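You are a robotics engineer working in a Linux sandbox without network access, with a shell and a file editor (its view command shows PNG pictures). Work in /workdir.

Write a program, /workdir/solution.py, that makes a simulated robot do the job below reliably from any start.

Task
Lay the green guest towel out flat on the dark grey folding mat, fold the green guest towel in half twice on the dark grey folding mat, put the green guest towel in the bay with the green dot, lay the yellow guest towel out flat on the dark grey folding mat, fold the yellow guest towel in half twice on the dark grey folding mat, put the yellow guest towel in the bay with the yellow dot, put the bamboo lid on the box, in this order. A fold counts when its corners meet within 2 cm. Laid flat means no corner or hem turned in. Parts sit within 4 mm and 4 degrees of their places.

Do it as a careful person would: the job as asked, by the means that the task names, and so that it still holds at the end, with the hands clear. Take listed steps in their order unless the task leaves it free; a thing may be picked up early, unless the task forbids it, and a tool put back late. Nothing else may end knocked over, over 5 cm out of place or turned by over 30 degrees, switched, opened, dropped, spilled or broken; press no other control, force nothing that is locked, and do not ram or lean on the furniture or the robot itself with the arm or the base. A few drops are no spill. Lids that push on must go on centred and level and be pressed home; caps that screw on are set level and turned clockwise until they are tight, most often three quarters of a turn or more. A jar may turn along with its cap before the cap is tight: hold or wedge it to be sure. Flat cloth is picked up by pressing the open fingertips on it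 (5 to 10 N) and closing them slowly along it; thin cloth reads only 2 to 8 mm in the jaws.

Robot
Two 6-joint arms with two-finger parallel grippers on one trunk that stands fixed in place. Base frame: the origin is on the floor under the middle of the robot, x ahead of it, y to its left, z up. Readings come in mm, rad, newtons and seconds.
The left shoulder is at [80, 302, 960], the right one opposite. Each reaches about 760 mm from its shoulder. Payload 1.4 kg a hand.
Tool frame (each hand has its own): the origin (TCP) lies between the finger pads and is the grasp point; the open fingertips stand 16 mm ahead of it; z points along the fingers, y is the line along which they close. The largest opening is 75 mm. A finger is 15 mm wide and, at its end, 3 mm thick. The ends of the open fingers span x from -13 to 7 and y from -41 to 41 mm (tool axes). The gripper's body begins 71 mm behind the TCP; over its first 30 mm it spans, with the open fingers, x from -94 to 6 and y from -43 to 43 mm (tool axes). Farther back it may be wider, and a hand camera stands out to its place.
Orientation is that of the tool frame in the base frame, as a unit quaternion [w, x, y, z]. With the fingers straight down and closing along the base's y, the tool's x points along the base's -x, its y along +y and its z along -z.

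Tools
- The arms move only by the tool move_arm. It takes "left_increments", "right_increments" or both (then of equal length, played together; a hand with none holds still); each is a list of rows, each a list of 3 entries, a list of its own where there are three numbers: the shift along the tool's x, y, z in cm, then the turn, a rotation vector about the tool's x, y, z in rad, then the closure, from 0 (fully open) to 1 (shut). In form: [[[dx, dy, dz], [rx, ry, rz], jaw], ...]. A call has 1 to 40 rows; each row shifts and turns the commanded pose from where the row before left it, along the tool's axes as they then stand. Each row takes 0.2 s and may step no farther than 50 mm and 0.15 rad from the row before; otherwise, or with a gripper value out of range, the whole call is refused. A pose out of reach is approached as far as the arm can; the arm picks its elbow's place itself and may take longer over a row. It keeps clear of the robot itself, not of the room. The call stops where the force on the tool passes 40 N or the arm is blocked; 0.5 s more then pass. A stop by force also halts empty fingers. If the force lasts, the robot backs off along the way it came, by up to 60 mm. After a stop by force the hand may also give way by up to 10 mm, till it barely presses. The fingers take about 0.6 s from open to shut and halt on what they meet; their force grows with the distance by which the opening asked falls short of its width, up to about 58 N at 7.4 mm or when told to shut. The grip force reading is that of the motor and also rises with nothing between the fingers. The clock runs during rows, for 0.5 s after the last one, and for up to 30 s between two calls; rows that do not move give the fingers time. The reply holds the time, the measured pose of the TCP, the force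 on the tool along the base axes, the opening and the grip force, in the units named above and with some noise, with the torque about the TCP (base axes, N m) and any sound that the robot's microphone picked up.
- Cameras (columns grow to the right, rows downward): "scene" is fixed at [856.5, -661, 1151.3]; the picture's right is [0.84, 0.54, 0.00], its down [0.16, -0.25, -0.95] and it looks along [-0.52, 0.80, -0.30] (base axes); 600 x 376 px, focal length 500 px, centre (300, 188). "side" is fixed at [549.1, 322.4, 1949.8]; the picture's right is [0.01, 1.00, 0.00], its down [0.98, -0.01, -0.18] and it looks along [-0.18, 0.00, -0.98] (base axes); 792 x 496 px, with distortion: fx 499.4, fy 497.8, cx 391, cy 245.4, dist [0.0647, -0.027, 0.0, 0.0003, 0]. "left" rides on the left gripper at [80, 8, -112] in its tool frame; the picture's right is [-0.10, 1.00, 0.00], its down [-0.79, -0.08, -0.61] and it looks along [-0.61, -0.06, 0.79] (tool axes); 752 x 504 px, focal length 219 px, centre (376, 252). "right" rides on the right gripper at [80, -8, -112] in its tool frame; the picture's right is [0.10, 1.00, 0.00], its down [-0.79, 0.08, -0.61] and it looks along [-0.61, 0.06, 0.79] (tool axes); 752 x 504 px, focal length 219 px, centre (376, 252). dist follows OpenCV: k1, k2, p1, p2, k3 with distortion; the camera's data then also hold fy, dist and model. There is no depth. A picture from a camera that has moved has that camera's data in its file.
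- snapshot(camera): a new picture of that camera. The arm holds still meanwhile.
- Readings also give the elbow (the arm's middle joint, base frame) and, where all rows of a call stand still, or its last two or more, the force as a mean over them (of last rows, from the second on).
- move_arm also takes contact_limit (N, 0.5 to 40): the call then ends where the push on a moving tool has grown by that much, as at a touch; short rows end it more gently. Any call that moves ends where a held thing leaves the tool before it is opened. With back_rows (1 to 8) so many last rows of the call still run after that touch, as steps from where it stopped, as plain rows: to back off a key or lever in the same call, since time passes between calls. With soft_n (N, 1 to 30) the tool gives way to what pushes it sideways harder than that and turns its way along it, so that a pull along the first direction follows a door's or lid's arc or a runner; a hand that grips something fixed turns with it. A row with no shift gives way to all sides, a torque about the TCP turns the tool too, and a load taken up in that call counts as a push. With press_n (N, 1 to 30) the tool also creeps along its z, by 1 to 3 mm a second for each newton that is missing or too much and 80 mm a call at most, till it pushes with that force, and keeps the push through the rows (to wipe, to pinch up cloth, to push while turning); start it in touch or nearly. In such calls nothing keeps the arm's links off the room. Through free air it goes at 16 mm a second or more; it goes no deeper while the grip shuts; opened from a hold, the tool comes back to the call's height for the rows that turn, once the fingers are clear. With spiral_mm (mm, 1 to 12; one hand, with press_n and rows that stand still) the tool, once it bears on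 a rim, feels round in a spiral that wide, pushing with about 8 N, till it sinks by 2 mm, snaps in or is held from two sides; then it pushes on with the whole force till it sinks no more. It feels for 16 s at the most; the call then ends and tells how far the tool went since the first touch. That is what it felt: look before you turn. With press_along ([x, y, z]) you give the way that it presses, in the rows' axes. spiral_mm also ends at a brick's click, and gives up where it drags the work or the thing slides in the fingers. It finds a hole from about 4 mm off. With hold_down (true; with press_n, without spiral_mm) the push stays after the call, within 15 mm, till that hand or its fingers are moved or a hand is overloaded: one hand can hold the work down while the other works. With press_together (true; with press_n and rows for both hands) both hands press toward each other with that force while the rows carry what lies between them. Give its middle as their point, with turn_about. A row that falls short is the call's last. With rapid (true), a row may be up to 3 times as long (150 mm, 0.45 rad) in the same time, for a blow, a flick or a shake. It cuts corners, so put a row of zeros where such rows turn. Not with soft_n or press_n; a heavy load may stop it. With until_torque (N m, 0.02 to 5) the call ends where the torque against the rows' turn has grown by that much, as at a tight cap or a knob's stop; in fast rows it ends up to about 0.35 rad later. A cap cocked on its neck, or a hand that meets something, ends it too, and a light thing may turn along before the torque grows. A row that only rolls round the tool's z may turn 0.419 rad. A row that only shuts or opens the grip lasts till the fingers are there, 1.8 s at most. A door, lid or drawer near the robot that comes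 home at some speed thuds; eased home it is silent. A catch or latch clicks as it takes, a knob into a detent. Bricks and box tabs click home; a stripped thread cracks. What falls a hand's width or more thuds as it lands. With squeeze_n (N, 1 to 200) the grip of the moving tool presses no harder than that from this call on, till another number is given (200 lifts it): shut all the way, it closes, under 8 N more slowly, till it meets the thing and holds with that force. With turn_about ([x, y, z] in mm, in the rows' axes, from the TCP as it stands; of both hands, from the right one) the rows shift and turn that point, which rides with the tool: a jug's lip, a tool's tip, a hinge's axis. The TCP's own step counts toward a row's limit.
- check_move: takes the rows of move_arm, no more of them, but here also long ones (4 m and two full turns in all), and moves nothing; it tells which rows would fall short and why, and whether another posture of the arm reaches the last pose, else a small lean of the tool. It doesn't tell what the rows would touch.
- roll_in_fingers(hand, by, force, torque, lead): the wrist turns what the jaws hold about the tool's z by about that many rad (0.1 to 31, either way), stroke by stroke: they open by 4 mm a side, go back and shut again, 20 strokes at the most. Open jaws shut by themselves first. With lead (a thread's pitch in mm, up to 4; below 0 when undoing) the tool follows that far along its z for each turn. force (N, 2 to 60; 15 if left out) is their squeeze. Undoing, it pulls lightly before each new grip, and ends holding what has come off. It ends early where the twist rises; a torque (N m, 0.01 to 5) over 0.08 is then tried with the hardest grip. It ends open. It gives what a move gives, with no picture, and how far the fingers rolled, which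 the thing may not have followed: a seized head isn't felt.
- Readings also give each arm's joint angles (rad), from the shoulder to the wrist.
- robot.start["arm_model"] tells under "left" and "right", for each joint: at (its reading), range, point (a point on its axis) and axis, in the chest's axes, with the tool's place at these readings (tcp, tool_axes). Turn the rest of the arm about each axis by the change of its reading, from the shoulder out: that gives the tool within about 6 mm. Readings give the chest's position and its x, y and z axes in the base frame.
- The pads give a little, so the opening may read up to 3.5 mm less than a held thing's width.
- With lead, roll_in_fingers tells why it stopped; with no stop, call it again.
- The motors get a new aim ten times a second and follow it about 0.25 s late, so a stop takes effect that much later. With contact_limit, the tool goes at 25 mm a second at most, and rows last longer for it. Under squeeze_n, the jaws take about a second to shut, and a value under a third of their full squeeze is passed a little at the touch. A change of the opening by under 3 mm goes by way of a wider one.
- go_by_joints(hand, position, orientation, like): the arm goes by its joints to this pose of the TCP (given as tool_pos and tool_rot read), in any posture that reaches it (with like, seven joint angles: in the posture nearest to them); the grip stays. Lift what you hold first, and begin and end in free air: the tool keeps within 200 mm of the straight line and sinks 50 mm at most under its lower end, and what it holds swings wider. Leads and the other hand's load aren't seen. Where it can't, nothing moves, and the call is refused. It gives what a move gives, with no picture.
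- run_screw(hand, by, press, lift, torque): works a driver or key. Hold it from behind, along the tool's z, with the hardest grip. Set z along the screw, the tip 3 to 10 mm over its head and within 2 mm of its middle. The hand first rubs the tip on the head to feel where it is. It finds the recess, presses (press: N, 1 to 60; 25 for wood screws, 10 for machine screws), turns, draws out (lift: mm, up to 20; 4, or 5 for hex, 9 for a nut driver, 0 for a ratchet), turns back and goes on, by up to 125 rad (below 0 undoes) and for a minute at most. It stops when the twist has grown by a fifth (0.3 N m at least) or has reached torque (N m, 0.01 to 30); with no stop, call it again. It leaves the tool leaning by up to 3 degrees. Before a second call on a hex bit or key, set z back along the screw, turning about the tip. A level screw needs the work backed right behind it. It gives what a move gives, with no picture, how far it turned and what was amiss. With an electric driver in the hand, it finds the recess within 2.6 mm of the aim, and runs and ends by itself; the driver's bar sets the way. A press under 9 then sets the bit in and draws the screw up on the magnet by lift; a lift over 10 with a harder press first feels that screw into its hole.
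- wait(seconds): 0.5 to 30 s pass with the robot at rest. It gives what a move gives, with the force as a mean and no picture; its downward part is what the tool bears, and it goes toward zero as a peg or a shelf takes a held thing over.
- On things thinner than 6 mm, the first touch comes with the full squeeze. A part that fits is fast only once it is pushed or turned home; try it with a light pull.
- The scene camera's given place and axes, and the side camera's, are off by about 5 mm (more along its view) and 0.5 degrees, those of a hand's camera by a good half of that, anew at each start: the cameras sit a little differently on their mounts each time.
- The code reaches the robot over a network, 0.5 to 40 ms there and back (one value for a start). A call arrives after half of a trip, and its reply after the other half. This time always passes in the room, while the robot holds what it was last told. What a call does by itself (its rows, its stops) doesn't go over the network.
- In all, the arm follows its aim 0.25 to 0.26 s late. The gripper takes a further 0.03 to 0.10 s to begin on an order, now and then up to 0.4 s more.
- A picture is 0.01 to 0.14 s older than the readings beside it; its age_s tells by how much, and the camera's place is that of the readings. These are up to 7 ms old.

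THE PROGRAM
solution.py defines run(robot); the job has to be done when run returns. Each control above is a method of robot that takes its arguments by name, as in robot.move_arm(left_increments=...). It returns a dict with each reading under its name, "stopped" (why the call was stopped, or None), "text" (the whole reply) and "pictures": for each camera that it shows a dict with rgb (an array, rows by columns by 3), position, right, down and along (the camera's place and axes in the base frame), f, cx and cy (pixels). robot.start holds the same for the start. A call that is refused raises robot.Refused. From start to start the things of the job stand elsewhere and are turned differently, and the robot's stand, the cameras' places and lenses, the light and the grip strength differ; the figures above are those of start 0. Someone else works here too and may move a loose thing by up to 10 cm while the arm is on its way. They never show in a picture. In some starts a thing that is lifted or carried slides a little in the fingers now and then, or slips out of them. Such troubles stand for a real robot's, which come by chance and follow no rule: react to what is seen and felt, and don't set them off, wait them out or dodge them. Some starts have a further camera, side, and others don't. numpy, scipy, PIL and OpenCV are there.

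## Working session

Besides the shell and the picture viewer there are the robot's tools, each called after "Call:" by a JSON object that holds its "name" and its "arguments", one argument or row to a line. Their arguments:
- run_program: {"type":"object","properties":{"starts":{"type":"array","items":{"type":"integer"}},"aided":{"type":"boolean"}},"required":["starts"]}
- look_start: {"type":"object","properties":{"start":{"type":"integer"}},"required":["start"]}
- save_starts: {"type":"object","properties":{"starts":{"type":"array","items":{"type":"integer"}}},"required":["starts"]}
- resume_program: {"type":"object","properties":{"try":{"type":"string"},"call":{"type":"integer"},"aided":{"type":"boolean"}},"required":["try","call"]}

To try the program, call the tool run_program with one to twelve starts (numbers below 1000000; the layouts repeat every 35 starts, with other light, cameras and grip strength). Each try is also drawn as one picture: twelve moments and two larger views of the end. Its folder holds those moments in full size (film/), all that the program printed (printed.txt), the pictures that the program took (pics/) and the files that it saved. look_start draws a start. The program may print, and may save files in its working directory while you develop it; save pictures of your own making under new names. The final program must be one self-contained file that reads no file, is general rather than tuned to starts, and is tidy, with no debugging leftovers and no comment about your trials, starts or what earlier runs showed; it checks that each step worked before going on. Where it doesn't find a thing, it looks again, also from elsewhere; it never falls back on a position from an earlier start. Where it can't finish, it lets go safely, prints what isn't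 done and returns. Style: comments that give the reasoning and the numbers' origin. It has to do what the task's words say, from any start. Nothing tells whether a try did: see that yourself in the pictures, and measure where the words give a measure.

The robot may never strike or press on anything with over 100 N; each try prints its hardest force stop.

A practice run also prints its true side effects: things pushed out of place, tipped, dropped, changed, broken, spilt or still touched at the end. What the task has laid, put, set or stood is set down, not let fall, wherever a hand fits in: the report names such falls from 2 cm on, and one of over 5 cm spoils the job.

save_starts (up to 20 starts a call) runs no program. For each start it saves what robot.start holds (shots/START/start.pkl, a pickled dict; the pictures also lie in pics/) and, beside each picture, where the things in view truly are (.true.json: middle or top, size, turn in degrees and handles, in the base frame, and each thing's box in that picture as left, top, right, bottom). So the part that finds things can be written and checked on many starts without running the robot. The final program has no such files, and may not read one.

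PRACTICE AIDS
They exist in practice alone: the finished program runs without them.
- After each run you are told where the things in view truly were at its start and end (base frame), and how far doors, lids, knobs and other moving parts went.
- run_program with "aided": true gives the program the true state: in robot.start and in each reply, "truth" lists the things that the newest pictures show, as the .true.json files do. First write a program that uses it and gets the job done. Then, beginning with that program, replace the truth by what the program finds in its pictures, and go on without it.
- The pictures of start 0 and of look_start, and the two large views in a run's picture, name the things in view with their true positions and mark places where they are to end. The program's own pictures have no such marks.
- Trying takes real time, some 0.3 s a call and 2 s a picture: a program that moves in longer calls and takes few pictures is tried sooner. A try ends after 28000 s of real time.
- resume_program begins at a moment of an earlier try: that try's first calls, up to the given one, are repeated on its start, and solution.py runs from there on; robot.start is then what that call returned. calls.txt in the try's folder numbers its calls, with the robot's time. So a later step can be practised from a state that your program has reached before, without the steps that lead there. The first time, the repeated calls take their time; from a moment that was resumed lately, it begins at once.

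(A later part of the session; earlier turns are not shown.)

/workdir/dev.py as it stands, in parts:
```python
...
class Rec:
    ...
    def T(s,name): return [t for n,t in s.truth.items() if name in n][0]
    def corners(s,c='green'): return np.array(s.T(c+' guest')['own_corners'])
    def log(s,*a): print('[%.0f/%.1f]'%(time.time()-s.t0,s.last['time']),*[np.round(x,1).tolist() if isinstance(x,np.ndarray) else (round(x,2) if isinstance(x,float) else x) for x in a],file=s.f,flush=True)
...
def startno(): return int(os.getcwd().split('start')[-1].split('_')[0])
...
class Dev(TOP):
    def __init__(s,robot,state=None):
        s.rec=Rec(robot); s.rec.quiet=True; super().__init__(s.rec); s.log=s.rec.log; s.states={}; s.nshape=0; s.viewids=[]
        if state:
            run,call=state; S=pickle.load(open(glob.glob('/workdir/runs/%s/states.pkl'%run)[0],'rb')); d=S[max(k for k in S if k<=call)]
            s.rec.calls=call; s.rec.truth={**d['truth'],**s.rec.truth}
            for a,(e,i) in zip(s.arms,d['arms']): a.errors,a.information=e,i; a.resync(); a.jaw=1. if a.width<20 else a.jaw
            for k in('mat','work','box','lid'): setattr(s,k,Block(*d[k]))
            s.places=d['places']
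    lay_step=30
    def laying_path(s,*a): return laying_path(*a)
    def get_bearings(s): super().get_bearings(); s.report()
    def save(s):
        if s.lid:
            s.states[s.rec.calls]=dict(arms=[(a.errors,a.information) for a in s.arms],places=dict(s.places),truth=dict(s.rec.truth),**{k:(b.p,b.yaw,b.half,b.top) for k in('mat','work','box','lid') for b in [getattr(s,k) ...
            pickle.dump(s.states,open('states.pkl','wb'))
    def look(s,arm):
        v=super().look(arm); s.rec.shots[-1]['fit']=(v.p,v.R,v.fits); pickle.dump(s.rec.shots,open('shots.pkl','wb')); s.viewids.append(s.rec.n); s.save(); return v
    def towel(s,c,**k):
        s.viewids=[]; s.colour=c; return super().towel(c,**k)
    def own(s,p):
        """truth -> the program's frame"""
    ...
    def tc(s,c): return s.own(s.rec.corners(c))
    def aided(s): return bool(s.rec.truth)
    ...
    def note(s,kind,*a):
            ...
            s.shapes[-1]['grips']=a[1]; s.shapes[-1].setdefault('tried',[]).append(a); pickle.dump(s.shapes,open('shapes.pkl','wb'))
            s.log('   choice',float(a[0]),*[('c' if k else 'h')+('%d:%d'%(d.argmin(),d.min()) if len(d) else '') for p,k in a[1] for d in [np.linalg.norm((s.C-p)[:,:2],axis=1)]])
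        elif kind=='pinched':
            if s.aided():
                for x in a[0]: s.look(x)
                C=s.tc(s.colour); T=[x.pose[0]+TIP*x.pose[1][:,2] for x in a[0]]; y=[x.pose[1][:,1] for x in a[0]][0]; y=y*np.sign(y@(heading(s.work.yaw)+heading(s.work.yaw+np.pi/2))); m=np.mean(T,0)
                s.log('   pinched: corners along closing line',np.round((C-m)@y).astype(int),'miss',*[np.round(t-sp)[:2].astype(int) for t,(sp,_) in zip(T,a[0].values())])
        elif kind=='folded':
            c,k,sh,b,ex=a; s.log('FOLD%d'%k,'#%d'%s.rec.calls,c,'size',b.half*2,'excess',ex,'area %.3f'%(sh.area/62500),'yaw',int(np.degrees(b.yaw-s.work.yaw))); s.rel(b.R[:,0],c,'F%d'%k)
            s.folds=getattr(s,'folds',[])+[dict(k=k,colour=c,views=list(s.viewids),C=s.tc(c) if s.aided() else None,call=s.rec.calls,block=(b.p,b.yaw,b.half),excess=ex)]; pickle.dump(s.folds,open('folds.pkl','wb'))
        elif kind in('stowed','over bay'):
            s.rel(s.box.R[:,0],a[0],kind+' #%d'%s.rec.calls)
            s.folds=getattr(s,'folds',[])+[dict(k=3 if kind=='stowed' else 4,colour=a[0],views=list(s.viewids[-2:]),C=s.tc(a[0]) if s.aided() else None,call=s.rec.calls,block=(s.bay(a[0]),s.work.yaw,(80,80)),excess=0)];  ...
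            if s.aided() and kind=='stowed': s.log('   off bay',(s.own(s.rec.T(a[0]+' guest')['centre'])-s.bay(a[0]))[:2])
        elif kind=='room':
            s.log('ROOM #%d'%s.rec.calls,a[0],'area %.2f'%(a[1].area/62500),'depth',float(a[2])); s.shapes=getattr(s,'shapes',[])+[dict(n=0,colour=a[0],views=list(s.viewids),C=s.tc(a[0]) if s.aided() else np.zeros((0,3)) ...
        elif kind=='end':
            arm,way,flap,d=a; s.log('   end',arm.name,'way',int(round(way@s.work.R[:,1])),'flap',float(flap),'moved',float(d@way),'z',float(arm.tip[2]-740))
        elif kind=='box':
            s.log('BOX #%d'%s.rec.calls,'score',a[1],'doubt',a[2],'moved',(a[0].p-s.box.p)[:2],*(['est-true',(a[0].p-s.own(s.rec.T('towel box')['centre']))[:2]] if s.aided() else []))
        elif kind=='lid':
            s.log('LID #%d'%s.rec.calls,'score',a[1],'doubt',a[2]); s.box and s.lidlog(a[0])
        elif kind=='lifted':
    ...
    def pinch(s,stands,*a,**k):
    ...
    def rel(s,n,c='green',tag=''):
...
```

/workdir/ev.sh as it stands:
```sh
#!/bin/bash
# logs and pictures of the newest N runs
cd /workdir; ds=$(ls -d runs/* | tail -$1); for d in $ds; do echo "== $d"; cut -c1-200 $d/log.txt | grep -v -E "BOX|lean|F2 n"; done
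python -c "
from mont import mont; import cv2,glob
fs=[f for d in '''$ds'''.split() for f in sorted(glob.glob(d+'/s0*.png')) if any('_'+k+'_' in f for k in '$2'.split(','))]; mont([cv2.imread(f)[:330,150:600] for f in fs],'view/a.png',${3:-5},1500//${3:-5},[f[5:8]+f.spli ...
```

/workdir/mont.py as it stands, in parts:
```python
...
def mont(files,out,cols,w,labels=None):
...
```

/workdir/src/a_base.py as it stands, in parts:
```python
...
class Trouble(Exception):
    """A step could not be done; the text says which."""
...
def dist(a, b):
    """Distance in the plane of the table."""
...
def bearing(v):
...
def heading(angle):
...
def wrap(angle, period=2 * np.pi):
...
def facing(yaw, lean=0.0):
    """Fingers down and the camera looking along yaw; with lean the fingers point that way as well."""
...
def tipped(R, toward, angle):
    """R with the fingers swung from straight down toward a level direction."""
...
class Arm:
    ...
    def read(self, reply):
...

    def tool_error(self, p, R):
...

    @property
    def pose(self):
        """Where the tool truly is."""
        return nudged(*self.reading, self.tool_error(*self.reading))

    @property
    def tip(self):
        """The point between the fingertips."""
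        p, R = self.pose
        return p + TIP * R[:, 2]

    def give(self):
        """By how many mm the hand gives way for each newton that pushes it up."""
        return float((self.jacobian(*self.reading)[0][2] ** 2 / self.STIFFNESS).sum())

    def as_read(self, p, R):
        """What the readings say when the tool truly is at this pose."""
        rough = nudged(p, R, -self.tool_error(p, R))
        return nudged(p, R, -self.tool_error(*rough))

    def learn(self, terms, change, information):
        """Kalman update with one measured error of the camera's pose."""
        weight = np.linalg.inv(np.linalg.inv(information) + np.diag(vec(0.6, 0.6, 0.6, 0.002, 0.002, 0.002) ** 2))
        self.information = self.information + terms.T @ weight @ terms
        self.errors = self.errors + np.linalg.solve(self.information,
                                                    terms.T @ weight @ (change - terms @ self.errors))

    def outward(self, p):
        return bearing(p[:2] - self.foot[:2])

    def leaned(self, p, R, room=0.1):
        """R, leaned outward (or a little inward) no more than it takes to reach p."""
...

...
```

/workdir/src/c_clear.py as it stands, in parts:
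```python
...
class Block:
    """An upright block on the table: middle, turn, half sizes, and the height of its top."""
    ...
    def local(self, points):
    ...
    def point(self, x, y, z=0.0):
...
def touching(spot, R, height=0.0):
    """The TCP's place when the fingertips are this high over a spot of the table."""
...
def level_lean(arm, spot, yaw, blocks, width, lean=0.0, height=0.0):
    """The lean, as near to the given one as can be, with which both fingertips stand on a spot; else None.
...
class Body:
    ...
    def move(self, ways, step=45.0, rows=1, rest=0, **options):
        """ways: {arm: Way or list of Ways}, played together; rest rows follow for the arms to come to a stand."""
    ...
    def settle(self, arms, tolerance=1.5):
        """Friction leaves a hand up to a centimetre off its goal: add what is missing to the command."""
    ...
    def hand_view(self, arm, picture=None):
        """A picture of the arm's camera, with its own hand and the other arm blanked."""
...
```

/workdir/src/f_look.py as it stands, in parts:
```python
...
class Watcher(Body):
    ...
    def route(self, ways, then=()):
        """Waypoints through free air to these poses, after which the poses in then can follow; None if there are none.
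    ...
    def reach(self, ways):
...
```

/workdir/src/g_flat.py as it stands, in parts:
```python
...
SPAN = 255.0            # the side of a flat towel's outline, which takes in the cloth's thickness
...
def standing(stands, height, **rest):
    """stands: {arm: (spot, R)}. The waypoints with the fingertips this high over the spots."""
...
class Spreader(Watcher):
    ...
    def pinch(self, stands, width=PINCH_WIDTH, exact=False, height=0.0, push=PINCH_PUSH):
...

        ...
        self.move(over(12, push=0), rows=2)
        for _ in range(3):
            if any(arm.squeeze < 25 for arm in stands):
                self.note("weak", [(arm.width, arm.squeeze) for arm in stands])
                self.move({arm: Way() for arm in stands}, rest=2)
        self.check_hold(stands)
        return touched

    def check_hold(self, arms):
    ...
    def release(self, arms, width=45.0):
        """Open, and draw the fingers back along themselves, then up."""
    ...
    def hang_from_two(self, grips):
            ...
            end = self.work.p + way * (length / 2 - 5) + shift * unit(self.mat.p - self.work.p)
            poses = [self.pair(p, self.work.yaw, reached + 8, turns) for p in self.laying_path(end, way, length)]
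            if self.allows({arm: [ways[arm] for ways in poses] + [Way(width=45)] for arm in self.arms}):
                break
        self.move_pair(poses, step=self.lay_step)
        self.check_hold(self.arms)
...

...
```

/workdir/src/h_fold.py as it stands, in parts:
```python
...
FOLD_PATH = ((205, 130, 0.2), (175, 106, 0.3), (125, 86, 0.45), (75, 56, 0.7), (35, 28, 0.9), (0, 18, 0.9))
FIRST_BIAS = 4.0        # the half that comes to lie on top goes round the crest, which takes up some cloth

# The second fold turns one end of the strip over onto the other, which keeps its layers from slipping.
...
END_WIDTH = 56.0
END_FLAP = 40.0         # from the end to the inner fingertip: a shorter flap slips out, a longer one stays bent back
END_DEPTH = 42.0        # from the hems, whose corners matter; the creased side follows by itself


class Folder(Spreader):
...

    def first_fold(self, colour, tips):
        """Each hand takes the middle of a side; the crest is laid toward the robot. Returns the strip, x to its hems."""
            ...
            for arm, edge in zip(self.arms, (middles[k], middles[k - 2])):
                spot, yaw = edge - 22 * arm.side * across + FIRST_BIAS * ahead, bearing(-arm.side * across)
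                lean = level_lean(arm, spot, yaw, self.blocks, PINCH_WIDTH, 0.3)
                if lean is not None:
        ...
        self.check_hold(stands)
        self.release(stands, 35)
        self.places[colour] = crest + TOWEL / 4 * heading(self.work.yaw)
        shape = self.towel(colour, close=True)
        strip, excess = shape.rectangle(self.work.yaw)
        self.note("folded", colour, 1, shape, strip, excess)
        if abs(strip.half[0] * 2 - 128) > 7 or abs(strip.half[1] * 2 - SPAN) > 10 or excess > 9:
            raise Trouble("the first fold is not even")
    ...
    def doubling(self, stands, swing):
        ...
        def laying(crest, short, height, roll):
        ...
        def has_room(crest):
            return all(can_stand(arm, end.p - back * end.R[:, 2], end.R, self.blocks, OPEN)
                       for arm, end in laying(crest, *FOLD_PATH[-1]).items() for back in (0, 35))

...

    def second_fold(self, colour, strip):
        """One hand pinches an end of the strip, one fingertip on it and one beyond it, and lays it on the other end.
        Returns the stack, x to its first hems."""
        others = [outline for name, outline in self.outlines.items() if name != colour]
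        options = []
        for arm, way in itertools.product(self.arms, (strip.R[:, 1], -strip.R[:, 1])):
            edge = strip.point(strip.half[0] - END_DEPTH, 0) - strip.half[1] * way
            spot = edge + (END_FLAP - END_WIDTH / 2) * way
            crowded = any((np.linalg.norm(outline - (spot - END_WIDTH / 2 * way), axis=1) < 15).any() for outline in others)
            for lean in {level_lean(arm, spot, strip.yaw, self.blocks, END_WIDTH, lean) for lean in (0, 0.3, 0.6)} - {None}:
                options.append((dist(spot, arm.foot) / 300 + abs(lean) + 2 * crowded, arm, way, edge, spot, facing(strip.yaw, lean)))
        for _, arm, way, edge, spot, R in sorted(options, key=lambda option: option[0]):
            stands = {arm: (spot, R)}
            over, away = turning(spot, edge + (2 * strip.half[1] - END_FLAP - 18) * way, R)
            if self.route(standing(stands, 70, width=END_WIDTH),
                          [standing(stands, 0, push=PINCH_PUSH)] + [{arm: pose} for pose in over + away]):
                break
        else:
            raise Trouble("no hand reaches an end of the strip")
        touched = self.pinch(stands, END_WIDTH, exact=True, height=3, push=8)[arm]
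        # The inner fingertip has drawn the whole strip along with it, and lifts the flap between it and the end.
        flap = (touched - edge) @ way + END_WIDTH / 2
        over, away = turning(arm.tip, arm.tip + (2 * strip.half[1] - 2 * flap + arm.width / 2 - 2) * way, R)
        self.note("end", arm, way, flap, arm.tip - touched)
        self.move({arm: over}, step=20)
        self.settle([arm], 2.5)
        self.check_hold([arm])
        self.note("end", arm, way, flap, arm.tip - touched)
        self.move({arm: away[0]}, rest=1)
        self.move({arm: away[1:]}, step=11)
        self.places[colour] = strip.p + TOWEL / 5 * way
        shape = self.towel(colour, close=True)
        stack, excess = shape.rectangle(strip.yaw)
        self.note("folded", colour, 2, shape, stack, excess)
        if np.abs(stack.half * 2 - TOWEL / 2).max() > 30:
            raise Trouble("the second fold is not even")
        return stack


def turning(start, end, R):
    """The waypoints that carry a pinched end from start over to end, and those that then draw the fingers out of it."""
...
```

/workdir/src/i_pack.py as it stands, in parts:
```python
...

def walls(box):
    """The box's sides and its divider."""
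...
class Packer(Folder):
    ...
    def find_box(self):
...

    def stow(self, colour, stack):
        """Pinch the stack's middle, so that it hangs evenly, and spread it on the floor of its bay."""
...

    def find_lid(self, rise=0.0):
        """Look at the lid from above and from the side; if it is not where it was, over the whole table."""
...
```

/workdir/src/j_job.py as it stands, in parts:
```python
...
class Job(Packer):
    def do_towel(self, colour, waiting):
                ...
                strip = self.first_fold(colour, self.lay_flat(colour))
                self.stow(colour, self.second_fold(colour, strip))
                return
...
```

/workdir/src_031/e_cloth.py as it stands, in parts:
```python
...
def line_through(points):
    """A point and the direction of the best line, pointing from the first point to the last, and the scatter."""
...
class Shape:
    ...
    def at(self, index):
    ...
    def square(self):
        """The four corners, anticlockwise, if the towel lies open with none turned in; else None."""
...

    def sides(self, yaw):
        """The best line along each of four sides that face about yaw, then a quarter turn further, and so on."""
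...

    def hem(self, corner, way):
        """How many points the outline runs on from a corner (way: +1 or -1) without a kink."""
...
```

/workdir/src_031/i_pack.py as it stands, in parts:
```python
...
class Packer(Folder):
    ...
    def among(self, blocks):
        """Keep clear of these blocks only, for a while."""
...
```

```bash
cd /workdir; cp -r src src_050; python - <<'EOF'
import re
def sub(f,a,b,n=1):
    s=open(f).read(); assert s.count(a)>=1,(f,a); open(f,'w').write(s.replace(a,b) if n==0 else s.replace(a,b,n))
f='src/e_cloth.py'; s=open(f).read()
i=s.index('    def sides(self, yaw):'); j=s.index('    def hem(self')
s=s[:i]+'''    def side(self, yaw):
        """The points, in order, of the side that faces about yaw."""
        out = heading(yaw)
        normals = np.cross(np.roll(self.outline, -4, 0) - np.roll(self.outline, 4, 0), UP)
        points = self.outline[(normals @ out > 0.85 * np.linalg.norm(normals, axis=1))
                              & (self.outline @ out > (self.outline @ out).max() - 40)]
        if len(points) < 20:
            raise Trouble("the towel has no four straight sides")
        return points[np.argsort(points @ np.cross(UP, out))][4:-4]

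    def rectangle(self, yaw):
        """The outline as a block whose x points to the side that faces about yaw, and its share of the block's area."""
        for _ in range(2):
            yaw = bearing(line_through(self.side(yaw))[1]) - np.pi / 2
        front, left, back, right = (np.median(self.side(out) @ heading(out)) for out in yaw + np.arange(4) * np.pi / 2)
        block = Block(rot(UP * yaw) @ vec(front - back, left - right, 0) / 2, yaw, ((front + back) / 2, (left + right) / 2), TABLE)
        return block, self.area / (4 * block.half.prod())

'''+s[j:]
open(f,'w').write(s)

f='src/g_flat.py'
sub(f,'''        for _ in range(3):
            if any(arm.squeeze < 25 for arm in stands):
                self.note("weak", [(arm.width, arm.squeeze) for arm in stands])
                self.move({arm: Way() for arm in stands}, rest=2)
''','')
sub(f,'self.laying_path(','laying_path('); sub(f,'step=self.lay_step','step=30')

f='src/h_fold.py'
sub(f,'''FIRST_BIAS = 4.0        # the half that comes to lie on top goes round the crest, which takes up some cloth
''','''FIRST_BIAS = 5.5        # makes up for the hands landing some 4 mm short, and leaves the lower half a little longer
# Layers lie 6 mm apart, so in the second fold the outer one falls short by some 14 mm at the end that is turned.
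# A slightly slanted first fold lets it stick out there beforehand, which shares that among the two ends.
FIRST_SLANT = 1.3
''')
sub(f,'''END_FLAP = 40.0         # from the end to the inner fingertip: a shorter flap slips out, a longer one stays bent back
END_DEPTH = 42.0        # from the hems, whose corners matter; the creased side follows by itself
''','''END_FLAP = 39.0         # from the end to the inner fingertip: a shorter flap slips out, a longer one stays bent back
END_DEPTH = 34.0        # from the hems, whose corners matter; the creased side follows by itself
END_TILT = 0.2          # with one fingertip on the layers, this brings the other one down onto the mat
END_DRIFT = 6.0         # the turned end falls this much short of the hems when it is let go
''')
sub(f,'''                spot, yaw = edge - 22 * arm.side * across + FIRST_BIAS * ahead, bearing(-arm.side * across)
''','''                spot = edge - 22 * arm.side * across + (FIRST_BIAS + FIRST_SLANT * arm.side * self.boxward()) * ahead
                yaw = bearing(-arm.side * across)
''')
sub(f,'''    def first_fold(self''','''    def boxward(self):
        """1 if the box stands to the left of the work square, -1 if to its right: the second fold goes that way."""
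        return 1 if self.work.local(self.box.p)[1] > 0 else -1

    def first_fold(self''')
sub(f,'''        self.release(stands, 35)
''','''        # Drawn out level, the lower fingers do not lift the crest again.
        self.move({arm: Way(width=35) for arm in stands}, rest=1)
        self.move({arm: Way(arm.goal[0] - 25 * heading(self.work.yaw) + 4 * UP) for arm in stands}, step=12)
        self.move({arm: [Way(p := arm.goal[0] - 15 * arm.goal[1][:, 2]), Way(p + 50 * UP)] for arm in stands}, step=30)
''')
sub(f,'''        strip, excess = shape.rectangle(self.work.yaw)
        self.note("folded", colour, 1, shape, strip, excess)
        if abs(strip.half[0] * 2 - 128) > 7 or abs(strip.half[1] * 2 - SPAN) > 10 or excess > 9:''','''        strip, filled = shape.rectangle(self.work.yaw)
        self.note("folded", colour, 1, shape, strip, filled)
        if abs(strip.half[0] * 2 - 128) > 9 or abs(strip.half[1] * 2 - SPAN) > 10 or abs(filled - 1) > 0.06:''')
sub(f,'''                       for arm, end in laying(crest, *FOLD_PATH[-1]).items() for back in (0, 35))''','''                       for short in (0, -25) for arm, end in laying(crest, short, *FOLD_PATH[-1][1:]).items()
                       for back in (0, 15))''')
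s=open(f).read(); i=s.index('    def second_fold')
s=s[:i]+'''    def second_fold(self, colour, strip):
        """One hand pinches an end of the strip, one fingertip on it and one beyond it, and lays it on the other end.
        Returns the stack, x to its hems, and the direction of its open end."""
        others = [outline for name, outline in self.outlines.items() if name != colour]
        options = []
        for arm, side in itertools.product(self.arms, (1, -1)):
            way = side * strip.R[:, 1]
            edge = strip.point(strip.half[0] - END_DEPTH, 0) - strip.half[1] * way
            spot = edge + (END_FLAP - END_WIDTH / 2) * way
            crowded = any((np.linalg.norm(outline - (spot - END_WIDTH / 2 * way), axis=1) < 15).any() for outline in others)
            for lean in {level_lean(arm, spot, strip.yaw, self.blocks, END_WIDTH, lean) for lean in (0, 0.3, 0.6)} - {None}:
                cost = dist(spot, arm.foot) / 300 + abs(lean) + 3 * crowded + 2 * (side != self.boxward())
                options.append((cost, arm, way, edge, spot, facing(strip.yaw, lean)))
        for _, arm, way, edge, spot, R in sorted(options, key=lambda option: option[0]):
            stands = {arm: (spot, tipped(R, way, END_TILT))}
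            over, away = turning(spot, edge + (2 * strip.half[1] - END_FLAP - 18) * way, R)
            if self.route(standing(stands, 70, width=END_WIDTH),
                          [standing(stands, 0, push=PINCH_PUSH)] + [{arm: pose} for pose in over + away]):
                break
        else:
            raise Trouble("no hand reaches an end of the strip")
        touched = self.pinch(stands, END_WIDTH, exact=True, height=3, push=8)[arm]
        # The inner fingertip has drawn the whole strip along with it, and lifts the flap between it and the end.
        flap = (touched - edge) @ way + END_WIDTH / 2
        travel = (2 * strip.half[1] - 2 * flap + arm.width / 2 + 1) * way + END_DRIFT * strip.R[:, 0]
        over, away = turning(arm.tip, arm.tip + travel, R)
        self.move({arm: over}, step=20)
        self.settle([arm], 2.5)
        self.check_hold([arm])
        self.note("end", arm, way, flap, arm.tip - touched)
        self.move({arm: away[0]}, rest=1)
        self.move({arm: away[1:]}, step=11)
        self.places[colour] = strip.p + TOWEL / 5 * way
        shape = self.towel(colour, close=True)
        stack, filled = shape.rectangle(strip.yaw)
        self.note("folded", colour, 2, shape, stack, filled)
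        if np.abs(stack.half * 2 - 131).max() > 14 or abs(filled - 1) > 0.08:
            raise Trouble("the second fold is not even")
        way = stack.R[:, 1] * np.sign(stack.R[:, 1] @ way)
        self.check_corners(colour, stack.p, stack.R[:, 0], way, TABLE)
        return stack, way

    def check_corners(self, colour, middle, hems, end, floor):
        corner = middle + 62 * (hems + end)
        self.note("peek", colour, corner, hems, end, floor)


'''+s[s.index('def turning'):]
open(f,'w').write(s)

f='src/i_pack.py'; s=open(f).read(); i=s.index('    def stow('); j=s.index('    def find_lid')
s=s[:i]+'''    def stow(self, colour, stack, end):
        """Pinch the stack's open end as that of the strip before, which locks its four layers together near their
        corners. It hangs from there, and is laid into its bay with the creased side first."""
        self.find_box()
        bay, hems = self.bay(colour), stack.R[:, 0]
        inner = (stack.half[1] - STACK_FLAP) * end + self.stow_off * hems       # the inner fingertip, from the middle
        spot = stack.p + inner + STACK_WIDTH / 2 * end
        options = []
        for arm, yaw, quarter in itertools.product(self.arms, (stack.yaw, stack.yaw + np.pi), range(4)):
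            turn = wrap(self.box.yaw + quarter * np.pi / 2 - stack.yaw)
            take = level_lean(arm, spot, yaw, self.blocks, STACK_WIDTH + 16, 0, 8)
            if take is not None:
                put = level_lean(arm, bay + rot(UP * turn) @ (inner + 20 * end), yaw + turn, walls(self.box), 50, take, 18)
                if put is not None:
                    options.append((abs(take) + abs(put) + 0.3 * abs(turn), arm, facing(yaw, take), facing(yaw + turn, put), rot(UP * turn)))
        for cost, arm, take, put, turn in sorted(options, key=lambda option: option[0]):
            stands, way = {arm: (spot, tipped(take, -end, END_TILT))}, turn @ end
            grip = bay + turn @ inner + 2 * way
            carry = [Way(touching(spot - 35 * end, take, 70), take, 0, 0), Way(touching(spot - 80 * end, take, 185)),
                     Way(touching(grip - 72 * way, put, 185), put)]
            if self.route(standing(stands, 70, width=STACK_WIDTH), [standing(stands, 8, push=9)] + [{arm: pose} for pose in carry]):
                break
        else:
            raise Trouble("no hand reaches both the folded towel and its bay")
        self.note('stow', arm.name, cost, take[:, 2], put[:, 2], turn[0])
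        self.pinch(stands, STACK_WIDTH, height=8, push=9)
        self.move({arm: carry}, step=30, rest=1)
        self.check_hold([arm])
        self.look(arm)
        self.note("over bay", colour, turn @ hems, way)
        with self.among(walls(self.box)):
            self.settle([arm], 2.0)
            self.move({arm: [Way(touching(grip - short * way, put, height)) for short, height in STOW_PATH]}, step=15)
            self.settle([arm], 3.0)
            # The inner finger stays, so that the flap can only fall outward.
            self.move({arm: Way(arm.goal[0] + (45 - arm.width) / 2 * way, width=45)}, rows=4, rest=1)
            self.move({arm: [Way(p := arm.goal[0] + 8 * way + 60 * UP), Way(p + 50 * UP)]}, step=15)
        self.outlines.pop(colour)
        self.check_corners(colour, bay - 4 * way, turn @ hems, way, BOX_FLOOR)
        self.note("stowed", colour, turn @ hems, way)

'''+s[j:]
s=s.replace('''def walls(box):''','''STACK_WIDTH, STACK_FLAP = 66.0, 50.0        # as END_WIDTH and END_FLAP, for twice as many layers
# How far short of its place the pinched end is, and how high over the table; the stack hangs by 105 mm.
STOW_PATH = ((72, 108), (50, 86), (22, 61), (0, 34), (0, 26))


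def walls(box):''')
open(f,'w').write(s)
sub('src/j_job.py','self.stow(colour, self.second_fold(colour, strip))','self.stow(colour, *self.second_fold(colour, strip))')

f='dev.py'
sub(f,'''    lay_step=30
    def laying_path(s,*a): return laying_path(*a)
''','''    @property
    def stow_off(s): return (5,20)[(startno()+(s.colour=='yellow'))%2]
    def layers(s,c,N,E,tag):
        """L1..L4 relative to their mean; the order is fixed after fold 1"""
        if not s.aided(): return
        C=s.tc(c)
        if tag=='F2' or not hasattr(s,'ord'):
            if hasattr(s,'C1'):
                A=s.C1; e=(A-A.mean(0))@E; fx=sorted([k for k in range(4) if e[k]>0],key=lambda k:A[k,2]); mv=sorted([k for k in range(4) if e[k]<=0],key=lambda k:-A[k,2]); s.ord=fx+mv
                if len(s.ord)==4: D=A[s.ord]; s.log('   strip: L2-L1',np.round([(D[1]-D[0])@E,(D[1]-D[0])@N]).astype(int),'L3-L4',np.round([-(D[2]-D[3])@E,(D[2]-D[3])@N]).astype(int))
            else: s.ord=list(np.argsort(C[:,2]))
        C=C[s.ord]; D=C-C[:2].mean(0)
        s.log('  ',tag.ljust(8),'e',np.round(D@E).astype(int),'n',np.round(D@N).astype(int),'z',C[:,2].astype(int)-740,'XY',round(max(dist(a,b) for a in C for b in C)),'top',int(s.rec.T(c+' guest')['top_z'])-740)
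    def peek(s,c,corner,N,E,floor):
        if floor==TABLE: s.layers(c,N,E,'F2')
        ids=[]
        for off in (-10*N-10*E,40*N+40*E):
            opts=[]
            for arm in s.arms:
                for t in np.arange(-1.2,1.3,0.3):
                    cam=at(corner+off,floor+200+20*(floor>TABLE)); yaw=arm.outward(cam)+t
                    try:
                        R=facing(yaw); R=arm.leaned(cam-R@Arm.CAMERA,R); p=cam-R@Arm.CAMERA; R=arm.leaned(p,R)
                    except Trouble: continue
                    opts.append((1-(-R[2,2])+0.05*abs(t)+dist(p,arm.foot)/3000+(p[0]<260),arm,p,R))
            _,arm,p,R=min(opts,key=lambda o:o[0]); s.rec.tag='peek'
            try: s.reach({arm:Way(p,R,OPEN,0)}); s.look(arm); ids.append(s.rec.n)
            except Trouble as t: s.log('peek',t)
        s.rec.tag=''
        s.peeks=getattr(s,'peeks',[])+[dict(views=ids,C=s.tc(c)[s.ord] if s.aided() else None,N=N,E=E,colour=c,corner=corner,floor=floor,call=s.rec.calls)]; pickle.dump(s.peeks,open('peeks.pkl','wb'))
''')
sub(f,"s.rel(b.R[:,0],c,'F%d'%k)","s.C1=s.tc(c) if k==1 and s.aided() else getattr(s,'C1',None); s.C1 is None and delattr(s,'C1')")
sub(f,"'excess',ex,","'filled',float(ex),")
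s=open(f).read(); i=s.index("        elif kind in('stowed','over bay'):"); j=s.index("        elif kind=='room':")
s=s[:i]+'''        elif kind=='peek': s.peek(*a)
        elif kind in('stowed','over bay'):
            s.layers(*a,kind)
            if s.aided() and kind=='stowed': s.log('STOWED #%d'%s.rec.calls,'stow_off',s.stow_off,'off bay (e,n)',(s.own(s.rec.T(a[0]+' guest')['centre'])-s.bay(a[0]))@np.c_[a[2],a[1]])
'''+s[j:]
open(f,'w').write(s)
EOF
cat > solution.py <<'EOF'
import sys; sys.path.insert(0,'/workdir')
from dev import *
def run(robot):
    s=Dev(robot,('040_start16',60))
    sh=s.towel('green'); s.stow('green',*s.second_fold('green',s.first_fold('green',sh.square())))
EOF
```

```text
(no output)
```

Call:
{"name": "resume_program", "arguments": {
  "try": "040_start16",
  "call": 60,
  "aided": true
}}

```text
start 16: the program ran to its end; ended at 163 s after 75 calls; force stops 0; side effects: none; picture: runs/055_start16/film.png
truly, at the start (base frame, mm): green guest towel middle [482.0, -7.0, 758.0], its own corners [[488.0, 44.0, 743.0], [410.0, 9.0, 743.0], [466.0, -117.0, 743.0], [609.0, 56.0, 769.0]], 41% lying open; dark grey folding mat top [465.0, -145.0, 740.0], turned -90.0 degrees; bay with the green dot top [385.0, 215.0, 746.0], turned -90.0 degrees; yellow guest towel middle [455.0, -296.0, 755.0], its own corners [[509.0, -290.0, 743.0], [410.0, -348.0, 743.0], [443.0, -226.0, 749.0], [566.0, -202.0, 743.0]], 43% lying open; bay with the yellow dot top [555.0, 215.0, 746.0], turned -90.0 degrees; bamboo lid middle [454.0, -482.0, 758.0], turned -93.0 degrees; bamboo towel box middle [470.0, 215.0, 767.0], turned -90.0 degrees
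truly, at the end (base frame, mm): green guest towel middle [384.0, 203.0, 760.0], its own corners [[418.0, 284.0, 752.0], [454.0, 233.0, 760.0], [454.0, 257.0, 749.0], [437.0, 279.0, 751.0]], 29% lying open; dark grey folding mat top [465.0, -145.0, 740.0], turned -90.0 degrees; bay with the green dot top [385.0, 215.0, 746.0], turned -90.0 degrees; yellow guest towel middle [455.0, -296.0, 755.0], its own corners [[509.0, -290.0, 743.0], [410.0, -348.0, 743.0], [443.0, -226.0, 749.0], [566.0, -202.0, 743.0]], 43% lying open; bay with the yellow dot top [555.0, 215.0, 746.0], turned -90.0 degrees; bamboo lid middle [454.0, -482.0, 758.0], turned -93.0 degrees; red t-shirt middle [480.0, 478.0, 770.0], its own corners (two of the hem, then the upper outer ends) [[432.0, 643.0, 750.0], [497.0, 558.0, 810.0], [608.0, 521.0, 751.0], [381.0, 571.0, 782.0]], the middle of its top edge [543.0, 328.0, 752.0], 19% lying open; bamboo towel box middle [470.0, 215.0, 767.0], turned -90.0 degrees
```

```bash
cd /workdir; ./ev.sh 1 peek 4
```

```text
== runs/055_start16
[44/91.0]    pinch ('l', 7.4, 10.4) ('r', 5.8, 43.9)
[47/91.0]    pinched: corners along closing line [-104, -102, 104, 102] miss [-3, 1] [-2, 0]
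[84/103.5] FOLD1 #85 green size [131.0, 258.2] filled 1.01 area 0.547 yaw -2
[102/112.5]    pinch ('r', 4.3, 59.5)
[116/116.6]    end right way 1 flap 35.39 moved 200.05 z 29.99
[134/125.9] FOLD2 #105 green size [142.8, 129.0] filled 1.0 area 0.295 yaw -5
[134/125.9]    strip: L2-L1 [3, 9] L3-L4 [1, 9]
[134/125.9]    F2       e [0, 0, 1, -20] n [-6, 6, 15, 12] z [6, 10, 13, 20] XY 27 top 44
[147/133.5]    stow left 0.03 [0.0, 0.0, -1.0] [0.0, 0.0, -1.0] [1.0, -0.1, 0.0]
[180/145.8]    pinch ('l', 8.3, 35.9)
[199/149.6]    over bay e [-2, 2, -10, -32] n [-3, 3, 31, 29] z [195, 197, 205, 196] XY 44 top 211
[243/162.6]    stowed   e [2, -2, -24, -48] n [-10, 10, 27, 27] z [12, 11, 9, 20] XY 62 top 51
[243/162.6] STOWED #135 stow_off 5 off bay (e,n) [-13.6, -1.0]
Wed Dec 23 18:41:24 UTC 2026
```

```bash
cd /workdir; ls runs/055_start16/*.png | tail -14; python -c "
from mont import mont; import cv2,glob
fs=sorted(glob.glob('runs/055_start16/s0*.png'))[-12:]; mont([cv2.imread(f)[:400,100:650] for f in fs],'view/a.png',4,375,[f.split('/')[-1][1:-4] for f in fs])"
```

```text
runs/055_start16/s007__left.png
runs/055_start16/s008__right.png
runs/055_start16/s009__right.png
runs/055_start16/s010__left.png
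runs/055_start16/s011__right.png
runs/055_start16/s012__left.png
runs/055_start16/s013__right.png
runs/055_start16/s014_peek_left.png
runs/055_start16/s015_peek_left.png
runs/055_start16/s016__left.png
runs/055_start16/s017__right.png
runs/055_start16/s018__left.png
runs/055_start16/s019_peek_left.png
runs/055_start16/s020_peek_left.png
```

View /workdir/view/a.png

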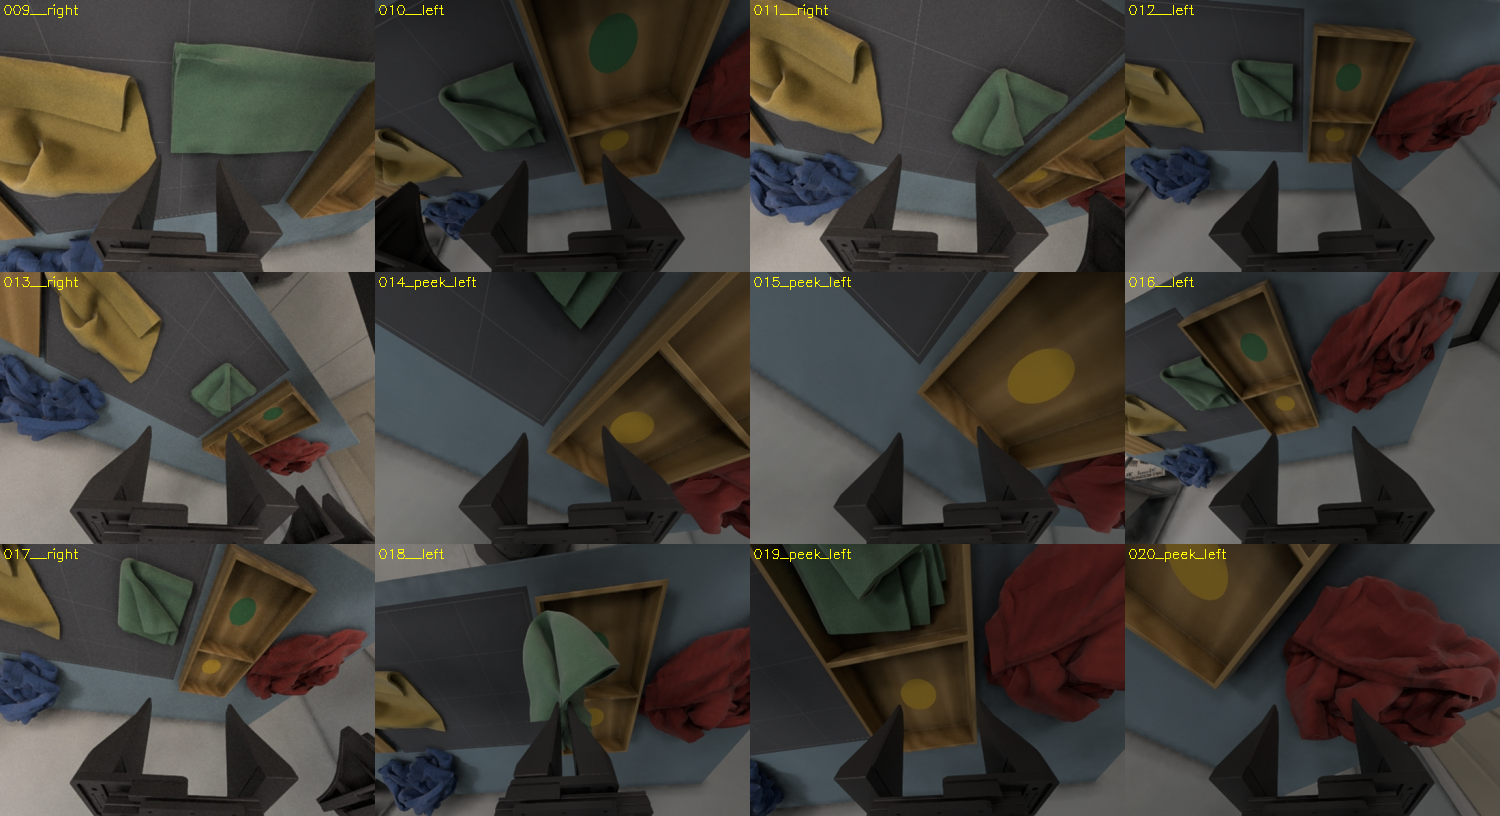

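```bash
cd /workdir; cat > ex6.py <<'EOF'
"""fold 2 variants through the source's own second_fold"""
import dev
from dev import *
class Ex6(Dev):
    def peek(s,c,corner,N,E,floor):
        if floor==TABLE: s.layers(c,N,E,'F2')
    def note(s,kind,*a):
        if kind=='end': s.rec.tag='laid'; s.hand_view(a[0]); s.rec.snapshot(camera='scene'); s.rec.tag='end'
        super().note(kind,*a)
    def f2(s,colour,**k):
        s.log('variant',k)
        for n,v in k.items(): setattr(dev,n,v)
        sh=s.towel(colour,close=True); strip=sh.rectangle(s.work.yaw)[0]; s.C1=s.tc(colour)
        return s.second_fold(colour,strip)
STATES={1:('031_start1',68),2:('031_start2',78),3:('031_start3',80),15:('031_start15',66),12:('040_start12',271),16:('055_start16',85)}
EOF
cat > solution.py <<'EOF'
import sys; sys.path.insert(0,'/workdir')
from ex6 import *
def run(robot):
    st=startno(); s=Ex6(robot,STATES[st])
    s.f2('yellow' if st==12 else 'green',END_DEPTH=45,END_DRIFT=3,TURN_PATH=((0.12,60,0.5),(0.35,95,1.5),(0.55,100,2.1),(0.8,70,2.0),(0.95,45,1.5),(1,30,1)))
EOF
```

```text
(no output)
```

Call:
{"name": "resume_program", "arguments": {
  "try": "055_start16",
  "call": 85,
  "aided": true
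}}

```text
start 16: the program crashed; ended at 111 s after 11 calls; force stops 1, the hardest at 40 N; side effects: towel green is still touched; towel yellow is still touched; picture: runs/056_start16/film.png
truly, at the start (base frame, mm): green guest towel middle [482.0, -7.0, 758.0], its own corners [[488.0, 44.0, 743.0], [410.0, 9.0, 743.0], [466.0, -117.0, 743.0], [609.0, 56.0, 769.0]], 41% lying open; dark grey folding mat top [465.0, -145.0, 740.0], turned -90.0 degrees; bay with the green dot top [385.0, 215.0, 746.0], turned -90.0 degrees; yellow guest towel middle [455.0, -296.0, 755.0], its own corners [[509.0, -290.0, 743.0], [410.0, -348.0, 743.0], [443.0, -226.0, 749.0], [566.0, -202.0, 743.0]], 43% lying open; bay with the yellow dot top [555.0, 215.0, 746.0], turned -90.0 degrees; bamboo lid middle [454.0, -482.0, 758.0], turned -93.0 degrees; bamboo towel box middle [470.0, 215.0, 767.0], turned -90.0 degrees
truly, at the end (base frame, mm): green guest towel middle [417.0, -33.0, 747.0], its own corners [[477.0, 91.0, 747.0], [466.0, -162.0, 745.0], [475.0, -164.0, 752.0], [486.0, 93.0, 753.0]], 50% lying open; dark grey folding mat top [465.0, -145.0, 740.0], turned -90.0 degrees; bay with the green dot top [385.0, 215.0, 746.0], turned -90.0 degrees; yellow guest towel middle [455.0, -296.0, 755.0], its own corners [[509.0, -290.0, 743.0], [410.0, -348.0, 743.0], [443.0, -226.0, 749.0], [566.0, -202.0, 743.0]], 43% lying open; bay with the yellow dot top [555.0, 215.0, 746.0], turned -90.0 degrees; bamboo lid middle [454.0, -482.0, 758.0], turned -93.0 degrees; red t-shirt middle [480.0, 478.0, 770.0], its own corners (two of the hem, then the upper outer ends) [[432.0, 643.0, 750.0], [497.0, 558.0, 810.0], [608.0, 521.0, 751.0], [381.0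, 571.0, 782.0]], the middle of its top edge [543.0, 328.0, 752.0], 19% lying open; bamboo towel box middle [470.0, 215.0, 767.0], turned -90.0 degrees; blue t-shirt middle [777.0, -378.0, 780.0], its own corners (two of the hem, then the upper outer ends) [[788.0, -375.0, 789.0], [744.0, -516.0, 781.0], [789.0, -407.0, 840.0], [635.0, -281.0, 743.0]], the middle of its top edge [681.0, -366.0, 768.0], 15% lying open
Traceback (most recent call last):
  File "solution.py", line 5, in run
    s.f2('yellow' if st==12 else 'green',END_DEPTH=45,END_DRIFT=3,TURN_PATH=((0.12,60,0.5),(0.35,95,1.5),(0.55,100,2.1),(0.8,70,2.0),(0.95,45,1.5),(1,30,1)))
    ~~~~^^^^^^^^^^^^^^^^^^^^^^^^^^^^^^^^^^^^^^^^^^^^^^^^^^^^^^^^^^^^^^^^^^^^^^^^^^^^^^^^^^^^^^^^^^^^^^^^^^^^^^^^^^^^^^^^^^^^^^^^^^^^^^^^^^^^^^^^^^^^^^^^^^^^^
  File "/workdir/ex6.py", line 14, in f2
    return s.second_fold(colour,strip)
           ~~~~~~~~~~~~~^^^^^^^^^^^^^^
  File "src", line 1615, in second_fold
    touched = self.pinch(stands, END_WIDTH, exact=True, height=3, push=8)[arm]
              ~~~~~~~~~~^^^^^^^^^^^^^^^^^^^^^^^^^^^^^^^^^^^^^^^^^^^^^^^^^
  File "/workdir/dev.py", line 132, in pinch
    try: return super().pinch(stands,*a,**k)
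                ~~~~~~~~~~~~~^^^^^^^^^^^^^^^
  File "src", line 1226, in pinch
    levels = self.touch_down(stands, start, height, push)
  File "src", line 1208, in touch_down
    self.move({arm: standing(stands, levels[arm], push=push)[arm] for arm in going}, step=9, rest=1)
    ~~~~~~~~~^^^^^^^^^^^^^^^^^^^^^^^^^^^^^^^^^^^^^^^^^^^^^^^^^^^^^^^^^^^^^^^^^^^^^^^^^^^^^^^^^^^^^^^
  File "src", line 624, in move
    self.play({arm: commands_along(arm, path) for arm, path in paths.items()}, rest, options)
    ~~~~~~~~~^^^^^^^^^^^^^^^^^^^^^^^^^^^^^^^^^^^^^^^^^^^^^^^^^^^^^^^^^^^^^^^^^^^^^^^^^^^^^^^^
  File "src", line 660, in play
    raise Trouble(f"a move ended early: {why}")
dev.Trouble: a move ended early: stopped in row 3 (right hand): the force on the tool passed its limit at 40 N (the readings are from after the stop); the commanded pose is now the measured one
```

Call:
{"name": "resume_program", "arguments": {
  "try": "031_start2",
  "call": 78,
  "aided": true
}}

```text
start 2: the program crashed; ended at 145 s after 26 calls; force stops 0; side effects: none; picture: runs/057_start2/film.png
truly, at the start (base frame, mm): green guest towel middle [463.0, 152.0, 756.0], its own corners [[463.0, 207.0, 743.0], [392.0, 158.0, 743.0], [470.0, 22.0, 747.0], [580.0, 229.0, 777.0]], 44% lying open; dark grey folding mat top [415.0, 5.0, 740.0], turned -90.0 degrees; bay with the green dot top [335.0, 365.0, 746.0], turned -90.0 degrees; yellow guest towel middle [385.0, -138.0, 754.0], its own corners [[426.0, -129.0, 743.0], [338.0, -201.0, 743.0], [366.0, -108.0, 772.0], [508.0, -44.0, 743.0]], 49% lying open; bay with the yellow dot top [505.0, 365.0, 746.0], turned -90.0 degrees; bamboo lid middle [404.0, -323.0, 758.0], turned -85.0 degrees; bamboo towel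 box middle [420.0, 365.0, 767.0], turned -90.0 degrees
truly, at the end (base frame, mm): green guest towel middle [468.0, 122.0, 753.0], its own corners [[505.0, 196.0, 746.0], [529.0, 170.0, 761.0], [526.0, 194.0, 753.0], [515.0, 194.0, 750.0]], 28% lying open; dark grey folding mat top [415.0, 5.0, 740.0], turned -90.0 degrees; bay with the green dot top [335.0, 365.0, 746.0], turned -90.0 degrees; yellow guest towel middle [377.0, -187.0, 760.0], its own corners [[442.0, -122.0, 752.0], [434.0, -220.0, 742.0], [426.0, -108.0, 756.0], [267.0, -135.0, 743.0]], 33% lying open; bay with the yellow dot top [505.0, 365.0, 746.0], turned -90.0 degrees; bamboo lid middle [404.0, -323.0, 758.0], turned -85.0 degrees; bamboo towel box middle [420.0, 365.0, 767.0], turned -90.0 degrees; blue t-shirt middle [727.0, -228.0, 780.0], its own corners (two of the hem, then the upper outer ends) [[738.0, -225.0, 789.0], [694.0, -366.0, 781.0], [739.0, -257.0, 840.0], [586.0, -131.0, 743.0]], the middle of its top edge [631.0, -216.0, 768.0], 15% lying open; red t-shirt middle [430.0, 628.0, 770.0], its own corners (two of the hem, then the upper outer ends) [[383.0, 793.0, 750.0], [447.0, 708.0, 810.0], [558.0, 671.0, 751.0], [331.0, 721.0, 782.0]], the middle of its top edge [493.0, 478.0, 752.0], 19% lying open
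Traceback (most recent call last):
  File "solution.py", line 5, in run
    s.f2('yellow' if st==12 else 'green',END_DEPTH=45,END_DRIFT=3,TURN_PATH=((0.12,60,0.5),(0.35,95,1.5),(0.55,100,2.1),(0.8,70,2.0),(0.95,45,1.5),(1,30,1)))
    ~~~~^^^^^^^^^^^^^^^^^^^^^^^^^^^^^^^^^^^^^^^^^^^^^^^^^^^^^^^^^^^^^^^^^^^^^^^^^^^^^^^^^^^^^^^^^^^^^^^^^^^^^^^^^^^^^^^^^^^^^^^^^^^^^^^^^^^^^^^^^^^^^^^^^^^^^
  File "/workdir/ex6.py", line 14, in f2
    return s.second_fold(colour,strip)
           ~~~~~~~~~~~~~^^^^^^^^^^^^^^
  File "src", line 1631, in second_fold
    raise Trouble("the second fold is not even")
dev.Trouble: the second fold is not even
```

```bash
cd /workdir; ./ev.sh 2 laid,end 4
```

```text
== runs/056_start16
[0/103.7] variant {'END_DEPTH': 45, 'END_DRIFT': 3, 'TURN_PATH': ((0.12, 60, 0.5), (0.35, 95, 1.5), (0.55, 100, 2.1), (0.8, 70, 2.0), (0.95, 45, 1.5), (1, 30, 1))}
[11/110.5] #95 R 3 [435, -155, 761] F [-0.3, 0.2, 0.8] w 55.7 0.0 stopped in row 3 (right hand): the force on the tool passed its limit at 40 N (the readings are from after the stop); the commanded po
[13/111.4]    pinch ('r', 55.7, 0.0)
== runs/057_start2
[0/118.4] variant {'END_DEPTH': 45, 'END_DRIFT': 3, 'TURN_PATH': ((0.12, 60, 0.5), (0.35, 95, 1.5), (0.55, 100, 2.1), (0.8, 70, 2.0), (0.95, 45, 1.5), (1, 30, 1))}
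[27/132.0]    pinch ('r', 7.4, 38.9)
[50/136.8]    end right way 1 flap 33.09 moved 205.92 z 28.94
[70/144.6] FOLD2 #104 green size [148.3, 133.0] filled 0.98 area 0.311 yaw 7
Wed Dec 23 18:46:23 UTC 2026
```

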